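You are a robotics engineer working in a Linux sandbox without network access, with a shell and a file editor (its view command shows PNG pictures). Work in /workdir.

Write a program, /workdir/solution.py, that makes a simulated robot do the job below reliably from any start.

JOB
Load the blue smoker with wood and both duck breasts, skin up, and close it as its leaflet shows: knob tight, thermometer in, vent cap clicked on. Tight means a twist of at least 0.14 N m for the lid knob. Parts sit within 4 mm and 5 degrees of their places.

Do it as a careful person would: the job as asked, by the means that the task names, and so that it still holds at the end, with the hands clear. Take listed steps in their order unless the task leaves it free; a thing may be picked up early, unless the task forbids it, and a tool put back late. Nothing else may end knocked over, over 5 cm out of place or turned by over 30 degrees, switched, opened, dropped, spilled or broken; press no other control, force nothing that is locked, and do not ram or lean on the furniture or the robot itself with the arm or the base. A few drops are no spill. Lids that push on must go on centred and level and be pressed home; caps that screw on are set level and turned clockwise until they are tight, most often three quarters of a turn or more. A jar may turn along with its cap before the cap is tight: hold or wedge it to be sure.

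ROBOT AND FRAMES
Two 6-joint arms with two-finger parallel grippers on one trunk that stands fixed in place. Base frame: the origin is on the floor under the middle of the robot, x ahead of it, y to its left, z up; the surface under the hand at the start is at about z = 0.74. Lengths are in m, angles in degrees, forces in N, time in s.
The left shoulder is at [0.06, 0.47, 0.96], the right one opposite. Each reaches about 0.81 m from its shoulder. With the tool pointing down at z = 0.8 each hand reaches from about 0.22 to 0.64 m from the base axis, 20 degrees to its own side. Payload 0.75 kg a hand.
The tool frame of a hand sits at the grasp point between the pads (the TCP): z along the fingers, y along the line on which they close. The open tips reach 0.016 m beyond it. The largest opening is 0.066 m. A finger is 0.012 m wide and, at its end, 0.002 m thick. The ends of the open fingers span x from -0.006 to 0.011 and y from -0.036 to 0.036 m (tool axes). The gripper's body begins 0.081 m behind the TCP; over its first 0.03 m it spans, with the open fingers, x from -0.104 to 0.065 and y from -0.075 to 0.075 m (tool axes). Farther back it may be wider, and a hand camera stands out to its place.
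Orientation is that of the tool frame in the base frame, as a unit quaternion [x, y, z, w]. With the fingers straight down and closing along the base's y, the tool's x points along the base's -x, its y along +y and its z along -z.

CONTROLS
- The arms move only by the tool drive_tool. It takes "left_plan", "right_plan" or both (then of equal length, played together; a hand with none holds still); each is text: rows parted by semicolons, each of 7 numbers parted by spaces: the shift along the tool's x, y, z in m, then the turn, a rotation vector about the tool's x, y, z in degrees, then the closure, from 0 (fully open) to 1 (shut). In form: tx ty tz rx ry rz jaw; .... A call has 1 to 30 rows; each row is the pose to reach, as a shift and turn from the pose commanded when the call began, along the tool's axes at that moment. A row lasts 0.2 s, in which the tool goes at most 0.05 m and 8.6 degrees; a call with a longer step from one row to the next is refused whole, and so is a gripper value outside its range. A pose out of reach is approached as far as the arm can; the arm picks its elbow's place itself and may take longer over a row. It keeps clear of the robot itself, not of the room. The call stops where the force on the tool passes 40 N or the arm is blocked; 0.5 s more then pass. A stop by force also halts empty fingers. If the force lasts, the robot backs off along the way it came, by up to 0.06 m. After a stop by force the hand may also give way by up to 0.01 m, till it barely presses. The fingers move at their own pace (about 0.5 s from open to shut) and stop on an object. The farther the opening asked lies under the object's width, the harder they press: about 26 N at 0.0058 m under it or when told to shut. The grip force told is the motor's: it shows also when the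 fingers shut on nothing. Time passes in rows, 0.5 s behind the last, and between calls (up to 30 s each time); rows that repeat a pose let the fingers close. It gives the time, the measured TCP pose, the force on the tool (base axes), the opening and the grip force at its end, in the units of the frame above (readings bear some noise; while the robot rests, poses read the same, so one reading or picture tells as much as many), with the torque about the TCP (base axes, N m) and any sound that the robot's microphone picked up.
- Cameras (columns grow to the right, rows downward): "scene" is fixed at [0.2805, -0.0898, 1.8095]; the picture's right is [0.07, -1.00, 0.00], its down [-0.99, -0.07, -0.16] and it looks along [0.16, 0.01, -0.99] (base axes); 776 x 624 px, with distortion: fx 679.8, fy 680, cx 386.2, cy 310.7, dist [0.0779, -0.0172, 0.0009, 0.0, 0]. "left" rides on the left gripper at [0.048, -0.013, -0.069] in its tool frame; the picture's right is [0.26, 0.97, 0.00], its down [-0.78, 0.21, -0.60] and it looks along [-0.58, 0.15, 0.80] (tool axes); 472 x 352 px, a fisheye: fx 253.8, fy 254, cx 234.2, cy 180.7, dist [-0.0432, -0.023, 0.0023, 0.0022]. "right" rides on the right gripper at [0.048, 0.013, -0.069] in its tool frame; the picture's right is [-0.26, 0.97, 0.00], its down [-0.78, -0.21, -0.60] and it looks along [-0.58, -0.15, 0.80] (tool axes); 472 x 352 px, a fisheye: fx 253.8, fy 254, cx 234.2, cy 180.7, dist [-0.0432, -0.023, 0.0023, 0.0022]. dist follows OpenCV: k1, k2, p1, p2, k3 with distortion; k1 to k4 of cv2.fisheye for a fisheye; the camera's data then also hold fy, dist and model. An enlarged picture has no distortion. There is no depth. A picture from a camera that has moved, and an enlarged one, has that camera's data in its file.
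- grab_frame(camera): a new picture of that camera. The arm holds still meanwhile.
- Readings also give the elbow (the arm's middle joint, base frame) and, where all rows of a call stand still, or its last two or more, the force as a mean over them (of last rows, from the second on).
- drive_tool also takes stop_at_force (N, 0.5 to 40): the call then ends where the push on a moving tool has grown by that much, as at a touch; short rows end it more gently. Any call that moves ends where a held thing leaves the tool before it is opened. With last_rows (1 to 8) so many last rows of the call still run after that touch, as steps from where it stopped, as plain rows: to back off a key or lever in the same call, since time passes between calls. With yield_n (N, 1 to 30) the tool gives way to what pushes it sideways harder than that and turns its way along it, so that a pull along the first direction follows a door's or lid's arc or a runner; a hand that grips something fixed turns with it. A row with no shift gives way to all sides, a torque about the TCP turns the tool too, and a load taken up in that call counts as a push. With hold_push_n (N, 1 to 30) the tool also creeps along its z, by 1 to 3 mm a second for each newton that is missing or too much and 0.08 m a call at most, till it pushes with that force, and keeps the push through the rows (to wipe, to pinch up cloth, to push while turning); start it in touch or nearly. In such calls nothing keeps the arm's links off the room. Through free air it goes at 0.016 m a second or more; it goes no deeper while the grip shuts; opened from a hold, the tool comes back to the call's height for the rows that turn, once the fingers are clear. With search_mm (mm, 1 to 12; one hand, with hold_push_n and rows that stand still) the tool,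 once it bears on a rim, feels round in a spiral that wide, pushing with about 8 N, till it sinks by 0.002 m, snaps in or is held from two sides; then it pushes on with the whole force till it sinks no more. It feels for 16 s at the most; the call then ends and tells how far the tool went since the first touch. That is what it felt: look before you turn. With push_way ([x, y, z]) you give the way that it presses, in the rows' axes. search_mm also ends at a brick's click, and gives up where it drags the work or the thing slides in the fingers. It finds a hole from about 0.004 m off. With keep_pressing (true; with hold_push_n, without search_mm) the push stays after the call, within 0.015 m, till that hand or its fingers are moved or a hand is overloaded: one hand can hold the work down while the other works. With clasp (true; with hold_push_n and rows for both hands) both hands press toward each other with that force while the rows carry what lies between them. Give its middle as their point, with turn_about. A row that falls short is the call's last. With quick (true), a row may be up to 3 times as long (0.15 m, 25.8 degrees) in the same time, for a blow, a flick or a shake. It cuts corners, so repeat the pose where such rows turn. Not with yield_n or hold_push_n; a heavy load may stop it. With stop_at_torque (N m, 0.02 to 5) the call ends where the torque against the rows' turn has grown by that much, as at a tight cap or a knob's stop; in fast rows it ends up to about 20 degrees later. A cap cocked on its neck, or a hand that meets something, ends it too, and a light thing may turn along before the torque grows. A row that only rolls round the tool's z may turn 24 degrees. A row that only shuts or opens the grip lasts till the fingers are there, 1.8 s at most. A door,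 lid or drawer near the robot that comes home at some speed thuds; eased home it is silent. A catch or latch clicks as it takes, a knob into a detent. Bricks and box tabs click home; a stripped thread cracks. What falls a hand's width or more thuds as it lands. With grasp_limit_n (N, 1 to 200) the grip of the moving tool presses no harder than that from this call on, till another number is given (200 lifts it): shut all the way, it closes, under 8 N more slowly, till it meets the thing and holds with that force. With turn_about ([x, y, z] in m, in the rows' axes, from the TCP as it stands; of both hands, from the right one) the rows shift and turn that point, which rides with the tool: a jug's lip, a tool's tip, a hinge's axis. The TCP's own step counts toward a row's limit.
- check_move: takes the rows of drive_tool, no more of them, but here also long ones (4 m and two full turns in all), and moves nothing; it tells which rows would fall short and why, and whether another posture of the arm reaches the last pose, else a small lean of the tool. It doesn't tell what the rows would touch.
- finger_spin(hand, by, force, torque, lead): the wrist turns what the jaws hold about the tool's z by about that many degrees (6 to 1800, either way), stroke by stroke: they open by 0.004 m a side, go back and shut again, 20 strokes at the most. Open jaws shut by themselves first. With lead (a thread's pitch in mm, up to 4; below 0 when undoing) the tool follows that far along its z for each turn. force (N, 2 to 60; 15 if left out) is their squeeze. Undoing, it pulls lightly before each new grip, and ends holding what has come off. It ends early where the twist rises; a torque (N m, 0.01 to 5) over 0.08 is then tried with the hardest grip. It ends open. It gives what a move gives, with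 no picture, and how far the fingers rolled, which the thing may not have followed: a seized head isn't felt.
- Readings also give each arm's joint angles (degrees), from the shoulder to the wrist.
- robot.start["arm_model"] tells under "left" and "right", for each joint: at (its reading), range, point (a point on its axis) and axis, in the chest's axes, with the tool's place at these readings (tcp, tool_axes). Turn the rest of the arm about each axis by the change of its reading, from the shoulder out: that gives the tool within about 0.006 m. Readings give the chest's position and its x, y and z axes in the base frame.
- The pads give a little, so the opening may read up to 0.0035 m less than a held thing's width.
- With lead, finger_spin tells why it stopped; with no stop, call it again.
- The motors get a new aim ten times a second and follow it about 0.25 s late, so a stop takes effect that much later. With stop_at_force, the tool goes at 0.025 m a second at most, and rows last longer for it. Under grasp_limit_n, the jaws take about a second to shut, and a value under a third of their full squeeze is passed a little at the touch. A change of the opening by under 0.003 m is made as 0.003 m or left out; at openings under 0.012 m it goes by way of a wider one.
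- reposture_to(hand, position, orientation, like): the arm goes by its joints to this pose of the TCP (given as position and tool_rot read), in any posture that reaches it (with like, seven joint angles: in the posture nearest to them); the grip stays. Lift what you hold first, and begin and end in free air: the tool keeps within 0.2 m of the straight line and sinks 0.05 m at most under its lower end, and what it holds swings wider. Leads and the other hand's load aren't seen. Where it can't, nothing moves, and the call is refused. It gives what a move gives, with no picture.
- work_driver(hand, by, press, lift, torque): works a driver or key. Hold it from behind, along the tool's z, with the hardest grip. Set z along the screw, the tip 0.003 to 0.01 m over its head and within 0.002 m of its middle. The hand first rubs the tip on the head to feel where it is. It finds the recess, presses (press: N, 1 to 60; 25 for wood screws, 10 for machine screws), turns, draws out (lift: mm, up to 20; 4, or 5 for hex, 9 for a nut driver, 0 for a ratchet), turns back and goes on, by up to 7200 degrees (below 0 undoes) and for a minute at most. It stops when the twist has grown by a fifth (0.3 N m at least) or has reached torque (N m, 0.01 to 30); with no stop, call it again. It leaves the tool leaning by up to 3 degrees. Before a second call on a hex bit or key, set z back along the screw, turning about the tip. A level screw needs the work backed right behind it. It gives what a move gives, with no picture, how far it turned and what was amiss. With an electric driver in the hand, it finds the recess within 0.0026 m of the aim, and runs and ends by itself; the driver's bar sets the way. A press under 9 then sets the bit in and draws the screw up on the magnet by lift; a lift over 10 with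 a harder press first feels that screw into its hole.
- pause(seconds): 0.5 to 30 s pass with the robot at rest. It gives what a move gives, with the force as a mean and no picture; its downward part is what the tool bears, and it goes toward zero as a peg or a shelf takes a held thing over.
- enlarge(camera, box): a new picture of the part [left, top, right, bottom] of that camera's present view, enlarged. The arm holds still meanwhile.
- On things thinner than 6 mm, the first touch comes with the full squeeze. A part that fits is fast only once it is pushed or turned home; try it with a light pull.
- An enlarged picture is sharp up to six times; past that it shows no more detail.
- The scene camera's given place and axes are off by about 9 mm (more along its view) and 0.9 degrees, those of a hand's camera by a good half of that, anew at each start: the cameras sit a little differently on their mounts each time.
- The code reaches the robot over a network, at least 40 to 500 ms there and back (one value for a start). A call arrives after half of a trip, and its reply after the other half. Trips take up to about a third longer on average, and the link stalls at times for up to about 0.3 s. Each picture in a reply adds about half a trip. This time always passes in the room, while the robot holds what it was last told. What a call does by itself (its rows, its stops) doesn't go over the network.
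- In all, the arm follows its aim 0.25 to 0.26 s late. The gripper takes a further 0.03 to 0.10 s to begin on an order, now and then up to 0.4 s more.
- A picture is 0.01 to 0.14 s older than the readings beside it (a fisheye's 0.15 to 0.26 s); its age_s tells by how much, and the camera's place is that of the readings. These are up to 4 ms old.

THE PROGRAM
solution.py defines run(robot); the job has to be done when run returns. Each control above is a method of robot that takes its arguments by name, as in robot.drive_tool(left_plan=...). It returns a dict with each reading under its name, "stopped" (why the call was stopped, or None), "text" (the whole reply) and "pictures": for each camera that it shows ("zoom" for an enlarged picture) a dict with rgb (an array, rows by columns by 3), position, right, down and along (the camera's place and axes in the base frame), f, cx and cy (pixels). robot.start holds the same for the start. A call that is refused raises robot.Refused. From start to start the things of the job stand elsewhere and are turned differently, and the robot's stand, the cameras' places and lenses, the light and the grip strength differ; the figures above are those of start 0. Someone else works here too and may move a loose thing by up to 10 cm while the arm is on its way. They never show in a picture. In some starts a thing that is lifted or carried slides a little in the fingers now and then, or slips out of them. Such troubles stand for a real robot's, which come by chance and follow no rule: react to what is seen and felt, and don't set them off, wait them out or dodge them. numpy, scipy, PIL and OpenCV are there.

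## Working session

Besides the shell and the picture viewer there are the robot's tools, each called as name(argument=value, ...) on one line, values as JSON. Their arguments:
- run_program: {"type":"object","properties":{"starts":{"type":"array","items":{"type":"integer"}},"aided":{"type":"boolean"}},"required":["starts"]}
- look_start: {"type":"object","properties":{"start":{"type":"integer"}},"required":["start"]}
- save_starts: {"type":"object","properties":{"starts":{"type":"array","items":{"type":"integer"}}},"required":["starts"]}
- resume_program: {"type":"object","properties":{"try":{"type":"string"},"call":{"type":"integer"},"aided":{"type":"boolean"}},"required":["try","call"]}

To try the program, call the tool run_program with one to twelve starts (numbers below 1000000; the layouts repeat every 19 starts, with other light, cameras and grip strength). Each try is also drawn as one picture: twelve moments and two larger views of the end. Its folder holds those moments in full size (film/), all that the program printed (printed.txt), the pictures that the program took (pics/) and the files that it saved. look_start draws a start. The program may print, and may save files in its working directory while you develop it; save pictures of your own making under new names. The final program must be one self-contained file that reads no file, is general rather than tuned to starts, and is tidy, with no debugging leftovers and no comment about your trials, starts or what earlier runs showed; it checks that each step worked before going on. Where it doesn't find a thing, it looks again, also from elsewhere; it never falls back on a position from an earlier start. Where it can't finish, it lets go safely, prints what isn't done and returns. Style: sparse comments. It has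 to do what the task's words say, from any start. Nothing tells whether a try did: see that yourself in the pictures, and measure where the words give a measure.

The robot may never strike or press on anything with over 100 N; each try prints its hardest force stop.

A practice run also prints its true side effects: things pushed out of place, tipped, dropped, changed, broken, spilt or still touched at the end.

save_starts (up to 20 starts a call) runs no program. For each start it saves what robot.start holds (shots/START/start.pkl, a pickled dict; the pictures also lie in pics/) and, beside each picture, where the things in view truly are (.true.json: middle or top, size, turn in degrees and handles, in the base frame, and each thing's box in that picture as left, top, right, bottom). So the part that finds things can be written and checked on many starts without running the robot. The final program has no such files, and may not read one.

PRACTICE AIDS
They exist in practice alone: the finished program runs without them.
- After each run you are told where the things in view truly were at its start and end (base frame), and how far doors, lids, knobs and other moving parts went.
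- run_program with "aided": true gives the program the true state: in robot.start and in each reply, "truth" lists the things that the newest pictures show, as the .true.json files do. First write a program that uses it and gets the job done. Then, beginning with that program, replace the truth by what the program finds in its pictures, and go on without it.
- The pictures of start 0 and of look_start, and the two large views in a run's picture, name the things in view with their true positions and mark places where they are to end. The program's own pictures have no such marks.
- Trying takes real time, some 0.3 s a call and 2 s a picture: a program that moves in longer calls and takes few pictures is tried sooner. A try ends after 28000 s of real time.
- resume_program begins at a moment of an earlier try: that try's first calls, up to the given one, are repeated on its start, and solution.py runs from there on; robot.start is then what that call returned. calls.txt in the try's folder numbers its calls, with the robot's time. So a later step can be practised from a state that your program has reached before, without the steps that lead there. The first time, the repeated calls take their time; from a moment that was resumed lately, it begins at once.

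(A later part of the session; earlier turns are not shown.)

```bash
cd /workdir; cat src/f_world.py src/e_arm.py src/d_belief.py
```

```text
# ---------------------------------------------------------------- the things and how they are seen

MISTAKES = {"block": [flat(0, 0, 90, 0)], "grid": [flat(0, -12, 0, 0), flat(0, 12, 0, 0)]}


class Thing:
    """A thing whose pose is kept relative to what bears it: the table, another thing or an arm."""

    def __init__(self, belief, name):
        self.belief, self.name, self.sort = belief, name, name.split()[0]
        self.kind, self.parent, self.found = KINDS[self.sort], None, False
        belief.put(name, flat(400, 0, 0), [100] * 6)
        self.slot, self.origin, self.last, self.sighting = None, None, None, (np.nan, self.place())
        self.tries, self.misses, self.sought = 0, 0, False
        self.by_feel = self.sort == "duck"  # pale skin hardly shows over steel

    @property
    def blocks(self):
        return [self.name] + (self.parent.blocks if self.parent else [])

    def place(self):
        return self.parent.place() @ self.belief[self.name] if self.parent else self.belief[self.name]

    def known(self):
        return self.found and (not isinstance(self.parent, Thing) or self.parent.known())

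    def rides(self, other):
        return self is other or self.parent is other or (isinstance(self.parent, Thing) and self.parent.rides(other))

    def wanted(self):
        """The share of edges that confirms it: less if it was missed before and yet had not moved."""
        return max(0.2, self.kind.least - 0.15 - 0.08 * self.misses)

    def lose(self):
        self.last, self.found = self.place(), False

    def attach(self, parent, relative, sd):
        self.parent, self.found = parent, True
        self.belief.put(self.name, relative, sd)

    def rest(self, parent, z, shift, spin):
        """Takes the thing to stand level at a height in its new parent's frame."""
        T = inv(parent.place()) @ self.place() if parent else self.place()
        self.attach(parent, flat(*T[:2, 3], yaw_of(T), z), [shift, shift, 0.3, 0.2, 0.2, spin])


class World:
    def __init__(self, robot):
        self.robot, self.belief = robot, Belief()
        self.things = {name: Thing(self.belief, name) for name in (
            "lid", "pan", "stand", "thermometer", "cap", "guard", "grid", "board", "duck 1", "duck 2", "knob",
            "block 1", "block 2", "block 3")}
        self.belief.put("scene", np.eye(4), [8, 8, 12, 0.7, 0.7, 0.7])
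        self.arms = [Arm(robot, self.belief, name) for name in ("left", "right")]
        self.overview = Shot(robot.start["pictures"]["scene"])
        self.scene_mount = self.overview.T

    def known(self):
        return [thing for thing in self.things.values() if thing.known()]

    def scene_camera(self):
        error = self.belief["scene"]
        return pose(self.scene_mount[:3, 3] + error[:3, 3], error[:3, :3] @ self.scene_mount[:3, :3])

    def fit(self, shot, camera, blocks, subject, edges_at, size, slack=1.0, wanted=0.4):
        """Fits a subject's edges to a picture and takes the result in if enough of them match."""
        shot.T = start = camera()
        T, H = self.belief.slope(lambda: start @ inv(camera()) @ subject.place(), blocks + subject.blocks)
        ray = np.r_[T[:3, 3] - start[:3, 3], 0, 0, 0] * 0.3 / size
        noise = np.diag([0.25] * 3 + [20 / size] * 3) ** 2 + np.outer(ray, ray)
        spread = H @ self.belief.cov @ H.T + slack ** 2 * noise
        rounds = 4 if np.trace(spread[:3, :3]) > 30 or np.trace(spread[3:, 3:]) > 12 else 2
        step, information, share, count = fit_edges(shot, edges_at, T, spread, rounds)
        good = share > wanted and count > (12 if share > 0.5 else 16)
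        trace("  fit", subject.name, "ok" if good else "BAD", round(share, 2), count, step, "sd", np.sqrt(np.diag(spread))) if count or subject.name == self.focus else 0  # DEV
        if good:
            self.belief.absorb(H, spread, step, information)
            shot.T = camera()
        return share if good or (wanted > 1 and count > 12) else 0

    def around(self, thing, shot):
        """What may hide a thing in a picture; a hand's own load is masked instead."""
        near = [other for other in self.known()
                if other is not thing and norm((other.place() - thing.place())[:3, 3]) < 330
                and not (shot.fisheye and isinstance(other.parent, Arm))]
        return [(PLATFORM, pose(6 * EX))] + [(other.kind, other.place()) for other in near]

    def fit_thing(self, shot, camera, blocks, thing, wanted=0.4):
        eye, others, floor = camera()[:3, 3], self.around(thing, shot), thing.kind.lowest(thing.place()) + 1
        return self.fit(shot, camera, blocks, thing, lambda T: visible_edges(thing.kind, T, eye, others, floor),
                        thing.kind.size[:2].max(), 3 if thing.sort == "duck" else 1, wanted)

    def locate(self, shot, camera, blocks, thing, wanted=0.4, doubts=(0, 4), enough=0.72):
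        """Fits a thing as well as can be, trying with more doubt and from the poses it is easily mistaken for."""
        belief, loose = self.belief, isinstance(thing.parent, Arm)
        before = best = belief.save()
        most = 0
        scale = np.array([1, 0.25, 1, 0.3, 1.5, 0.3] if loose else [1, 1, 0, 0, 0, 1])
        for doubt in doubts:
            for mistake in [np.eye(4)] + MISTAKES.get(thing.sort, []) * (thing.parent is None):
                belief.restore(before)
                belief.value[thing.name] = belief[thing.name] @ mistake
                belief.blur(thing.name, doubt * scale)
                if doubt and not loose and len(blocks) > 1:
                    belief.blur(blocks[3], np.multiply(DRIFT, 2))
                share = self.fit_thing(shot, camera, blocks, thing, wanted)
                margin = 0.02 if not (doubt and most) else 0.15 if loose else 0.08
                bar = thing.kind.least + min(0.03 * doubt, 0.11) if doubt and loose else 0
                if share > max(most + margin, bar):
                    most, best = share, belief.save()
            if most > (0.5 if loose and not doubt else enough):
                break
        belief.restore(best)
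        shot.T = camera()
        if most and thing.sort == "thermometer" and not is_tipped(thing.place()):
            self.read_dial(shot, thing, 20 if shot.fisheye else 180)
        return most

    def read_dial(self, shot, thing, limit):
        """Corrects the thermometer's turn about its stem, by less than a limit, from where its needle points."""
        def redness(points):
            return -sample(shot.tones, shot.project(apply(thing.place(), points + 52.8 * EZ))).sum(2)

        radii, across = np.linspace(3, 11.5, 12), np.linspace(-1.5, 1.5, 31)
        axes = np.array([rz(NEEDLE + angle).T for angle in range(360)])
        rays = redness(radii[:, None] * axes[:, None, 0])
        angle = gaussian_filter1d(np.percentile(rays - np.median(rays, 0), 30, axis=1), 2, mode="wrap").argmax()
        strip = redness(radii[:, None, None] * axes[angle, 0] + across[:, None] * axes[angle, 1])
        weight = np.maximum(1e-9, 2 * strip - strip.max(1, keepdims=True) - strip.min(1, keepdims=True))
        angle = wrap(angle + np.degrees(np.polyfit(radii, weight @ across / weight.sum(1), 1)[0]))
        trace("  dial", round(angle, 1))  # DEV
        if abs(angle) < limit:
            self.belief.value[thing.name] = self.belief[thing.name] @ pose(R=rz(angle))

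    def align(self, shot, camera, blocks, things):
        """Fits several things as one, which finds a camera's pose from far off."""
        anchor, eye, parts = things[0], camera()[:3, 3], []
        for thing in things:
            into = inv(anchor.place()) @ thing.place()
            rows = visible_edges(thing.kind, thing.place(), eye, self.around(thing, shot))
            parts.append(np.c_[apply(into, rows[:, :3]), rows[:, 3:6] @ into[:3, :3].T, rows[:, 6:9] @ into[:3, :3].T,
                               rows[:, 9:]][::2])
        return self.fit(shot, camera, blocks, anchor, lambda T: np.vstack(parts), 300, 6, 0.3)

    def in_view(self, shot, thing):
        """The share of a thing's edges that a picture can show."""
        T, eye = thing.place(), shot.T[:3, 3]
        points = apply(T, visible_edges(thing.kind, T, eye, self.around(thing, shot))[:, :3])
        seen = sample(shot.free, np.r_[shot.project(points), [[0, 0]]][None], cv2.INTER_NEAREST).sum()
        return seen / max(1, len(visible_edges(thing.kind, T, eye, [])))

    def grab(self, camera):
        return Shot(self.robot.grab_frame(camera=camera)["pictures"][camera])

    def fit_fingers(self, shot, arm, wanted):
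        return self.fit(shot, arm.camera, arm.blocks + [arm.mount], arm, lambda T: finger_edges(arm.width), 200, 0.5,
                        wanted)

    def calibrate(self, arm):
        """Finds where a hand's camera sits by the fingers, seen against one background after another."""
        for k, (x, yaw) in enumerate(itertools.product((360, 440, 280), (0, 60, -60))):
            arm.jump(pose([x, 200 * arm.side, 990], rz(yaw) @ DOWN))
            arm.open()
            self.focus = arm.name  # DEV
            if self.fit_fingers(self.grab(arm.name), arm, 0.92 - 0.03 * k):
                break
        arm.calibrated = True

    def look(self, arm, *things):
        """Looks with a hand's camera at what it holds, at these things and at landmarks; returns the shares matched."""
        shot, blocks, shares = self.grab(arm.name), arm.blocks + [arm.mount], {}
        trace("look", arm.name, "#%d" % mark(shot), "at", arm.place()[:3, 3], "q", arm.q); self.focus = things[0].name if things else None  # DEV
        if not arm.held and arm.width > OPEN - 3:
            self.fit_fingers(shot, arm, 0.6)
        shot.T = arm.camera()
        for finger in finger_solids(arm.width):
            shot.hide(arm.place(), finger, 1.2)
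        if arm.held:
            shares[arm.held] = self.locate(shot, arm.camera, blocks, arm.held, 0.3, (0, 2, 5, 11))
            wired = arm.held.sort == "grid"
            for part in arm.held.kind.outlines if wired else arm.held.kind.solids:
                shot.hide(arm.held.place(), part, 1.2 if wired else 2)
        marks = [thing for thing in self.known() if not thing.rides(arm) and self.in_view(shot, thing) > 0.3]
        marks.sort(key=lambda thing: norm(thing.place()[:3, 3] - shot.T[:3, 3]) / thing.kind.size[:2].max() ** 0.5)
        _, H = self.belief.slope(arm.camera, blocks)
        if marks and np.trace((H @ self.belief.cov @ H.T)[3:, 3:]) > 3:
            self.align(shot, arm.camera, blocks, marks)
        for thing in [thing for thing in marks if thing not in things and thing.sort != "duck"][:3]:
            self.fit_thing(shot, arm.camera, blocks, thing, 0.55)
        doubts = (0,) if arm.held and arm.held.kind.size.max() > 150 else (0, 4)  # a wide load hides too much
        for thing in things:
            shares[thing] = self.locate(shot, arm.camera, blocks, thing, thing.wanted(), doubts,
                                        0.45 if arm.held else 0.72)
        keep(shot)  # DEV
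        self.shot = shot
        return shares

    def hide_arms(self, shot):
        for arm in self.arms:
            _, points, _ = chain(arm.side, arm.q)
            for solid in hand_body(round(arm.width)).solids:
                shot.hide(arm.place(), solid, 10)
            for a, b in ((points[1], points[2]), (points[2], points[3])):
                shot.hide(np.eye(4), Solid(np.vstack([end + slab(40, 40, -40, 40).corners for end in (a, b)])), 10)

    def zoom(self, points, margin):
        """An enlarged scene picture around some points."""
        self.overview.T = self.scene_camera()
        pixels = self.overview.project(points)
        low, high = pixels.min(0) - margin * 0.65, pixels.max(0) + margin * 0.65
        grow = np.maximum(0, 110 - (high - low)) / 2
        low, high = np.clip([low - grow, high + grow], 0, self.overview.size)
        if (high - low).min() < 20:
            return None
        shot = Shot(self.robot.enlarge(camera="scene", box=[int(v) for v in (*low, *high)])["pictures"]["zoom"])
        shot.T = self.scene_camera()
        self.hide_arms(shot)
        trace("zoom", "#%d" % mark(shot)); self.focus = None  # DEV
        return shot

    def look_from_above(self, *things):
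        """Fits things on an enlarged scene picture; returns the shares matched."""
        shot = self.zoom(np.vstack([apply(thing.place(), thing.kind.wire) for thing in things]), 25)
        wanted = {thing: 0.7 if isinstance(thing.parent, Arm) else 0.5 for thing in things}  # a hand hides most
        shares = {thing: self.fit_thing(shot, self.scene_camera, ["scene"], thing, wanted[thing]) if shot else 0
                  for thing in things}
        keep(shot)  # DEV
        return shares

    def layout(self, *without):
        """The bodies around, with their poses, but for some things and what they bear."""
        return [(PLATFORM, np.eye(4))] + [(thing.kind, thing.place()) for thing in self.known()
                                          if not any(thing.rides(other) for other in without)]


def clearance(body, T, layout, far=30):
    return min([far] + [body.gap(T, other, U, far) for other, U in layout])


# ---------------------------------------------------------------- arm control

# Reading minus command of each joint once it has moved up, or down, its range.
LAG = np.array([[-0.14, 0.12], [0.41, 3.35], [-0.1, 0.8], [-0.15, 0.15], [-0.22, 0.34], [-0.33, 0.28]])
GIVE = np.array([0.23, 0.24, 0.24, 0.5, 0.5, 0.5])  # degrees per N m
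LEARNING = np.array([0.35, 0.7, 0.5, 0.3, 0.3, 0.3])
LIMITS = np.array([[-165, -95, 24, -165, 8, -172], [165, 69, 172, 165, 123, 172]])
DRIFT = [1, 1, 1, 0.25, 0.25, 0.25]
OPEN = 66


class Stopped(Trouble):
    """A move ended early."""


class Arm:
    """One arm, with its friction and with the errors of its readings as parts of the belief."""

    def __init__(self, robot, belief, name):
        self.robot, self.belief, self.name = robot, belief, name
        self.side = side = 1 if name == "left" else -1
        self.signs = np.array([-side, 1, 1, -side, 1, -side])
        self.blocks = [(name, part) for part in ("zero", "flex", "tool", "drift")]
        belief.put(self.blocks[0], np.zeros(6), [1.2, 1.5, 1.5, 3, 2.5, 2.5])
        belief.put(self.blocks[1], np.zeros(6), [0.8] * 6)
        belief.put(self.blocks[2], np.eye(4), [2, 2, 3, 0.4, 0.4, 0.4])
        belief.put(self.blocks[3], np.zeros(6), DRIFT)
        self.mount = name, "mount"
        axes = np.c_[[0.256 * side, 0.9667, 0], [-0.7756, 0.2054 * side, -0.5969], [-0.577, 0.1528 * side, 0.8023]]
        belief.put(self.mount, pose([47.8, -12.6 * side, -70], turn(turn_of(axes))), [4, 4, 4, 0.35, 0.35, 0.35])
        self.q, self.held, self.hold, self.jaw = None, None, None, 0.0
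        self.parked = self.synced = self.calibrated = self.clicked = False
        self.way, self.extra, self.load = np.zeros(6, int), np.zeros((6, 2)), np.zeros(3)
        self.read(robot.start)
        self.aim = self.q - self.lag(self.q)

    def read(self, reply):
        name = self.name
        T = pose(np.array(reply[name + "_position"]) * 1000, Rotation.from_quat(reply[name + "_tool_rot"]).as_matrix())
        q = np.delete(reply[name + "_joint angles"], 2) * self.signs
        J = jacobian(self.side, q)
        q = q + np.linalg.solve(J.T @ J + 1.3 * np.eye(6), J.T @ between(fk(self.side, q), T))
        if self.q is not None:
            self.belief.fade(self.blocks[3], np.exp(-norm((q - self.q) * [1, 1, 1, 0.6, 0.6, 0.4]) / 40), DRIFT)
        self.q, self.reply, self.width = q, reply, reply[name + "_gripper_width"] * 1000
        self.clicked |= bool(re.search("heard:.*(snap|click)", reply.get("text", "")))

    def twist(self):
        """The torque that resists a clockwise turn, in N m."""
        return -self.place()[:3, 2] @ self.reply[self.name + "_torque"]

    def place(self, q=None):
        """Where the tool truly is at these readings."""
        zero, flex, tool, drift = (self.belief[block] for block in self.blocks)
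        q = self.q if q is None else q
        return nudge(fk(self.side, q + zero + flex * joint_loads(self.side, q)) @ tool, drift)

    def camera(self):
        return self.place() @ self.belief[self.mount]

    def joints_for(self, T):
        zero, flex, tool, drift = (self.belief[block] for block in self.blocks)
        q = ik(self.side, nudge(T, -drift) @ inv(tool))
        if q is not None:
            q = q - zero - flex * joint_loads(self.side, q - zero)
            if ((q > LIMITS[0]) & (q < LIMITS[1])).all():
                return q
        return None

    def over(self, T, z):
        """The pose T at another height, drawn toward the shoulder as far as the reach demands."""
        back = unit(np.r_[[60, 470 * self.side] - T[:2, 3], np.zeros(4)])
        for pull in range(0, 150, 10):
            U = nudge(at_height(T, z), pull * back)
            q = self.joints_for(U)
            if q is not None and q[2] > 36:
                return U
        return at_height(T, z)

    def lag(self, q, way=None):
        way, scale = self.way if way is None else way, np.ones(6)
        scale[1:3] = np.maximum(0.2, joint_loads(self.side, q)[1:3])
        torque = np.degrees(self.load @ jacobian(self.side, q)[:3]) / 1000
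        return LAG[range(6), way] * scale + self.extra[range(6), way] + GIVE * torque

    def path(self, A, B, step=25):
        """Readings along a straight, eased move, turning whichever way the wrist allows."""
        yaw = yaw_of(B[:3, :3] @ A[:3, :3].T)
        rest, shift = turn_of(rz(-yaw) @ B[:3, :3] @ A[:3, :3].T), B[:3, 3] - A[:3, 3]
        for angle in (yaw, yaw - np.copysign(360, yaw)):
            count = int(1.5 * max(norm(shift), 3.5 * abs(angle), 3.5 * norm(rest)) / step) + 2
            t = np.linspace(0, 1, count + 1)
            path = [self.joints_for(pose(A[:3, 3] + s * shift, rz(s * angle) @ turn(s * rest) @ A[:3, :3]))
                    for s in t * t * (3 - 2 * t)]
            if all(q is not None for q in path) and abs(np.diff(path, axis=0)).max() < 25:
                return path[1:]
        return None

    def play(self, aims, **options):
        """Sends commanded joint angles as rows."""
        for first in range(0, len(aims), 30):
            origin, part = inv(fk(self.side, self.aim)), aims[first:first + 30]
            steps = [origin @ fk(self.side, q) for q in part]
            rows = "; ".join(" ".join(f"{v:.6f}" for v in (*D[:3, 3] / 1000, *turn_of(D), self.jaw)) for D in steps)
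            self.read(self.robot.drive_tool(**{self.name + "_plan": rows}, **options))
            self.aim, self.parked = part[-1], False
            trace("play", self.name, len(part), "dev", self.q - self.aim, "F", np.array(self.reply[self.name + "_contact_force"]), "w", round(self.width, 1), options, brief(self.reply))  # DEV
            if self.reply["stopped"] or "out of reach" in self.reply["text"]:
                self.lose_aim()
                raise Stopped(f"the {self.name} arm stopped: {self.reply['stopped'] or 'out of reach'}")

    def lose_aim(self):
        self.aim, self.synced = self.q - [0, 1.8, 0.3, 0, 0, 0], False

    def relax(self):
        """Takes the strain off the arm, so that it stays put when it lets go."""
        self.load, self.extra = np.zeros(3), np.zeros((6, 2))
        self.play(list(np.linspace(self.aim, self.q - (self.lag(self.q, 0) + self.lag(self.q, 1)) / 2, 4)[1:]))

    def follow(self, path, learn=True, **options):
        """Moves the readings along a path, commanding each joint ahead by its friction."""
        last, aims, asked = self.q, [self.aim], np.zeros(6, bool)
        for k, q in enumerate(path):
            way = self.way
            moves = abs((path[min(2, len(path) - 1)] if k < 2 else q) - last) > 0.04
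            self.way = np.where(moves, (path[min(2, len(path) - 1)] if k < 2 else q) < last, way)
            stages = [self.q, q] if k == 0 and (way != self.way).any() else [q]
            last, asked = np.where(moves & (k > 1), q, last), asked | moves
            for stage in stages:
                aim = np.where(asked, stage - self.lag(stage), aims[-1])
                step = between(fk(self.side, aims[-1]), fk(self.side, aim))
                aims += list(np.linspace(aims[-1], aim, int(max(norm(step[:3]) / 45, norm(step[3:]) / 8)) + 2)[1:])
        before = self.q  # DEV
        self.play(aims[1:] + aims[-1:], **options)
        pickle.dump((self.side, before, np.array(path), np.array(aims), self.q, self.way.copy(), asked, learn, self.held and self.held.sort), open("moves.pkl", "ab"))  # DEV
        if learn and self.synced:
            self.extra[range(6), self.way] += np.clip(self.q - path[-1], -1.5, 1.5) * asked * LEARNING
        elif learn:
            self.aim = self.aim + (self.q - path[-1]) * asked
        trace("  miss", between(self.place(path[-1]), self.place()), "q", self.q - path[-1], "way", self.way)  # DEV

    def go(self, T, step=25, **options):
        path = self.path(self.place(), T, step)
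        if path is None:
            raise Trouble(f"the {self.name} arm cannot reach {T[:3, 3].round()}")
        self.follow(path, **options)

    def joints_to_shift(self, point, miss, spared=()):
        """The change of the joints that shifts a point of the tool, sparing the shoulder and elbow, which stick."""
        weight, cost = np.array([1, 1, 0.5, 0.8, 0.8, 0.8]), np.array([0.5, 0.5, 1.0, 0.2, 0.2, 0.2])
        J, cost[list(spared)] = jacobian(self.side, self.q), 1e3
        J[:3] += np.radians(np.cross(J[3:].T, self.place()[:3, :3] @ point).T)
        J = J * weight[:, None]
        for _ in range(3):
            change = np.linalg.solve(J.T @ J + np.diag(cost ** 2), J.T @ (miss * weight))
            cost[abs(change) < [0.04, 0.12, 0.45, 0, 0, 0]] = 1e3
        return change

    def creep(self, T, point=TIP, stir=0.0, **options):
        """A short move of a point of the tool, which may circle on its way; returns how far it stays off."""
        miss = between(self.place() @ pose(point), T @ pose(point))
        count = 28 if stir else int(norm(miss[:3]) / 3) + 1
        t = np.linspace(0, 1, count + 1)[1:, None]
        path = self.q + t * self.joints_to_shift(point, miss)
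        if stir:
            circle = [self.joints_to_shift(point, stir * axis, (1, 2)) for axis in np.eye(6)[:2]]
            path += np.minimum(1, 8 * np.minimum(t, 1 - t)) * np.c_[np.cos(20 * t), np.sin(20 * t)] @ circle
        self.follow(list(path), **options)
        return between(self.place() @ pose(point), T @ pose(point))

    def press(self, force, **options):
        """Pushes straight down for a while."""
        rows = "; ".join([f"0 0 0 0 0 0 {self.jaw}"] * 12)
        self.read(self.robot.drive_tool(**{self.name + "_plan": rows}, hold_push_n=force,
                                        push_way=list(-self.place()[2, :3]), **options))
        trace("press", self.name, force, options, "at", self.place()[:3, 3], "F", np.array(self.reply[self.name + "_contact_force"]), brief(self.reply))  # DEV
        self.lose_aim()

    def roll(self, angle, step, **options):
        """Turns the last joint alone; tells whether it went all the way."""
        count = int(abs(angle) / step) + 1
        try:
            self.play([self.aim + np.eye(6)[5] * angle * (k + 1) / count for k in range(count)], **options)
        except Stopped:
            return False
        return True

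    def settle(self, T, tolerance=0.5, point=TIP):
        miss = between(self.place() @ pose(point), T @ pose(point))
        blocked = 0
        for _ in range(3):
            if norm(miss[:2]) < tolerance and abs(miss[2]) < 1 + tolerance and norm(miss[3:]) < 1.3:
                break
            miss = self.creep(T, point)
            blocked += miss[2] < -4
            pressing = self.reply[self.name + "_contact_force"][2] > 19
            if blocked == 3 or (blocked and pressing):
                raise Stopped(f"the {self.name} hand bears on something")
            if pressing:
                break

    def jump(self, T):
        """Goes through free air by the joints, which also sets the command anew."""
        q = self.joints_for(T)
        if q is None:
            raise Trouble(f"the {self.name} arm cannot reach {T[:3, 3].round()}")
        self.way, self.extra = (q < self.q) * 1, np.zeros((6, 2))
        aim = q - self.lag(q)
        goal = fk(self.side, aim)
        self.read(self.robot.reposture_to(hand=self.name, position=list(goal[:3, 3] / 1000),
                                          orientation=list(Rotation.from_matrix(goal[:3, :3]).as_quat()),
                                          like=list(np.insert(aim * self.signs, 2, 0))))
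        self.aim, self.parked, self.synced = aim, False, True
        trace("jump", self.name, T[:3, 3], "q", q, "miss", self.q - q, brief(self.reply))  # DEV
        if self.reply["stopped"]:
            self.lose_aim()
            raise Stopped(f"the {self.name} arm stopped: {self.reply['stopped']}")

    def open(self, width=OPEN):
        self.jaw = 1 - min(width, OPEN) / OPEN
        self.play([self.aim] * 3, grasp_limit_n=200)

    def shut(self, force):
        self.jaw = 1.0
        self.play([self.aim] * 5, grasp_limit_n=force)


# ---------------------------------------------------------------- arm geometry

UPPER, BEND, FORE, HAND = 305.85, 11.227, 300.0, 199.7


def chain(side, q):
    """The tool's pose, and a point on and the direction of each joint's axis."""
    waist = rz(q[0])
    forearm = waist @ ry(q[1] + q[2])
    rolled = forearm @ rz(q[3])
    tool = rolled @ ry(q[4]) @ rz(q[5])
    shoulder = np.array([60, 470 * side, 960.0])
    elbow = shoulder + UPPER * (waist @ ry(q[1] + BEND))[:, 2]
    wrist = elbow + FORE * forearm[:, 2]
    return (pose(wrist + HAND * tool[:, 2], tool), np.array([shoulder, shoulder, elbow, wrist, wrist, wrist]),
            np.array([EZ, waist[:, 1], waist[:, 1], forearm[:, 2], rolled[:, 1], tool[:, 2]]))


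def fk(side, q):
    return chain(side, q)[0]


def jacobian(side, q):
    T, points, axes = chain(side, q)
    return np.r_[np.radians(np.cross(axes, T[:3, 3] - points).T), axes.T]


def ik(side, T):
    w = T[:3, 3] - HAND * T[:3, 2] - [60, 470 * side, 960]
    cosine = (w @ w - UPPER ** 2 - FORE ** 2) / (2 * UPPER * FORE)
    if abs(cosine) >= 1:
        return None
    bend = np.arccos(cosine)
    upper = np.arctan2(np.hypot(w[0], w[1]), w[2]) - np.arctan2(FORE * np.sin(bend), UPPER + FORE * cosine)
    waist, upper, bend = np.degrees([np.arctan2(w[1], w[0]), upper, bend])
    M = (rz(waist) @ ry(upper + bend)).T @ T[:3, :3]
    wrist = [np.arctan2(M[1, 2], M[0, 2]), np.arccos(np.clip(M[2, 2], -1, 1)), np.arctan2(M[2, 1], -M[2, 0])]
    return np.r_[waist, upper - BEND, bend + BEND, np.degrees(wrist)]


def joint_loads(side, q):
    """How much of the arm's weight each joint bears, about 1 at full stretch."""
    outward = fk(side, q)[:3, 2] @ rz(q[0])[:, 0]
    upper, fore = np.sin(np.radians([q[1] + BEND, q[1] + q[2]]))
    return np.array([0, 0.6 * upper + 0.4 * fore + 0.1 * outward, fore + 0.25 * outward, 0, outward, 0])


# ---------------------------------------------------------------- estimation

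class Belief:
    """An extended Kalman filter over named vectors and poses."""

    def __init__(self):
        self.value, self.slots, self.cov = {}, {}, np.zeros((0, 0))

    def __getitem__(self, name):
        return self.value[name]

    def save(self):
        return dict(self.value), self.cov.copy()

    def restore(self, saved):
        self.value, self.cov = dict(saved[0]), saved[1].copy()

    def moved(self, name, step):
        value = self.value[name]
        return nudge(value, step) if value.ndim == 2 else value + step

    def put(self, name, value, sd):
        """Sets a block afresh, independent of all others."""
        if name not in self.slots:
            self.slots[name] = np.arange(len(sd)) + len(self.cov)
            self.cov = np.pad(self.cov, (0, len(sd)))
        slot = self.slots[name]
        self.value[name] = value
        self.cov[slot], self.cov[:, slot] = 0, 0
        self.cov[slot, slot] = np.square(sd)

    def blur(self, name, sd):
        self.cov[self.slots[name], self.slots[name]] += np.square(sd)

    def fade(self, name, keep, sd):
        slot = self.slots[name]
        self.value[name] = self.value[name] * keep
        self.cov[slot] *= keep
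        self.cov[:, slot] *= keep
        self.blur(name, np.sqrt(1 - keep ** 2) * np.array(sd))

    def slope(self, function, names):
        """A pose that depends on the named blocks, and its derivative."""
        T, H = function(), np.zeros((6, len(self.cov)))
        for name in set(names):
            saved = self.value[name]
            for column, step in zip(self.slots[name], np.eye(len(self.slots[name])) * 1e-3):
                self.value[name] = self.moved(name, step)
                H[:, column] = between(T, function()) * 1e3
                self.value[name] = saved
        return T, H

    def derive(self, name, function, names, sd):
        """Replaces a pose by a function of the present state."""
        T, H = self.slope(function, names)
        slot, cross = self.slots[name], H @ self.cov
        self.cov[slot], self.cov[:, slot] = cross, cross.T
        self.cov[np.ix_(slot, slot)] = cross @ H.T + np.diag(np.square(sd))
        self.value[name] = T

    def absorb(self, H, spread, step, information):
        """Takes in a step that was fitted with spread as its prior."""
        gain = self.cov @ H.T
        change = gain @ np.linalg.solve(spread, step)
        self.cov = self.cov - gain @ np.linalg.solve(information @ spread + np.eye(len(step)), information) @ gain.T
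        self.cov = (self.cov + self.cov.T) / 2
        self.value = {name: self.moved(name, change[slot]) for name, slot in self.slots.items()}
```

```bash
cd /workdir/dev; cat tr.sh rep.sh; ls ../runs/054_start163; cut -c1-200 ../runs/054_start163/printed.txt | head -250
```

```text
#!/bin/bash
# tr.sh RUN from to [regex] [cols]
awk -v a=$2 -v b=$3 '$1>=a && $1<=b' /workdir/runs/$1*/trace.txt | grep -E "${4:-.}" | sed -E 's/([0-9]\.[0-9]{2})[0-9]+/\1/g; s/ +/ /g; s/\[ /[/g' | cut -c1-${5:-170}
#!/bin/bash
# rep.sh RUNDIRPREFIX : short report
for d in /workdir/runs/$1*; do echo "== $d"; grep -E "GRASP|REST|INSPECT|!!!|END|STROKE|twist|stopped" $d/trace.txt | sed -E 's/([0-9]\.[0-9])[0-9]+/\1/g; s/ +/ /g' | cut -c1-${2:-110}; done
calls.txt
film
film.png
moves.pkl
pics
printed.txt
shot001.pkl
shot002.pkl
shot003.pkl
shot004.pkl
shot005.pkl
shot006.pkl
shot007.pkl
shot008.pkl
shot009.pkl
shot010.pkl
shot011.pkl
shot012.pkl
shot013.pkl
shot014.pkl
shot015.pkl
shot016.pkl
shot017.pkl
shot018.pkl
shot019.pkl
shot020.pkl
shot021.pkl
shot022.pkl
shot023.pkl
shot024.pkl
shot025.pkl
shot026.pkl
shot027.pkl
shot028.pkl
shot029.pkl
shot030.pkl
shot031.pkl
shot032.pkl
shot033.pkl
shot034.pkl
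shot035.pkl
shot036.pkl
shot037.pkl
shot038.pkl
shot039.pkl
shot040.pkl
shot041.pkl
shot042.pkl
shot043.pkl
shot044.pkl
shot045.pkl
shot046.pkl
shot047.pkl
shot048.pkl
shot049.pkl
shot050.pkl
shot051.pkl
shot052.pkl
shot053.pkl
shot054.pkl
shot055.pkl
shot056.pkl
shot057.pkl
shot058.pkl
shot059.pkl
shot060.pkl
solution.py
state026.pkl
state060.pkl
state089.pkl
state102.pkl
state115.pkl
state133.pkl
state147.pkl
state161.pkl
trace.txt
Setback: the fingers meet something beside the block.
Setback: the fingers meet something beside the block.
Setback: the left hand bears on something.
Setback: the fingers meet something beside the block.
Setback: the fingers meet something beside the block.
Setback: the fingers meet something beside the block.
Not done: put in the block, put in the block, put in the block, put in the guard, put in the grid, put in the duck, put in the duck, put in the lid, put in the knob, put in the cap, put in the thermom
```

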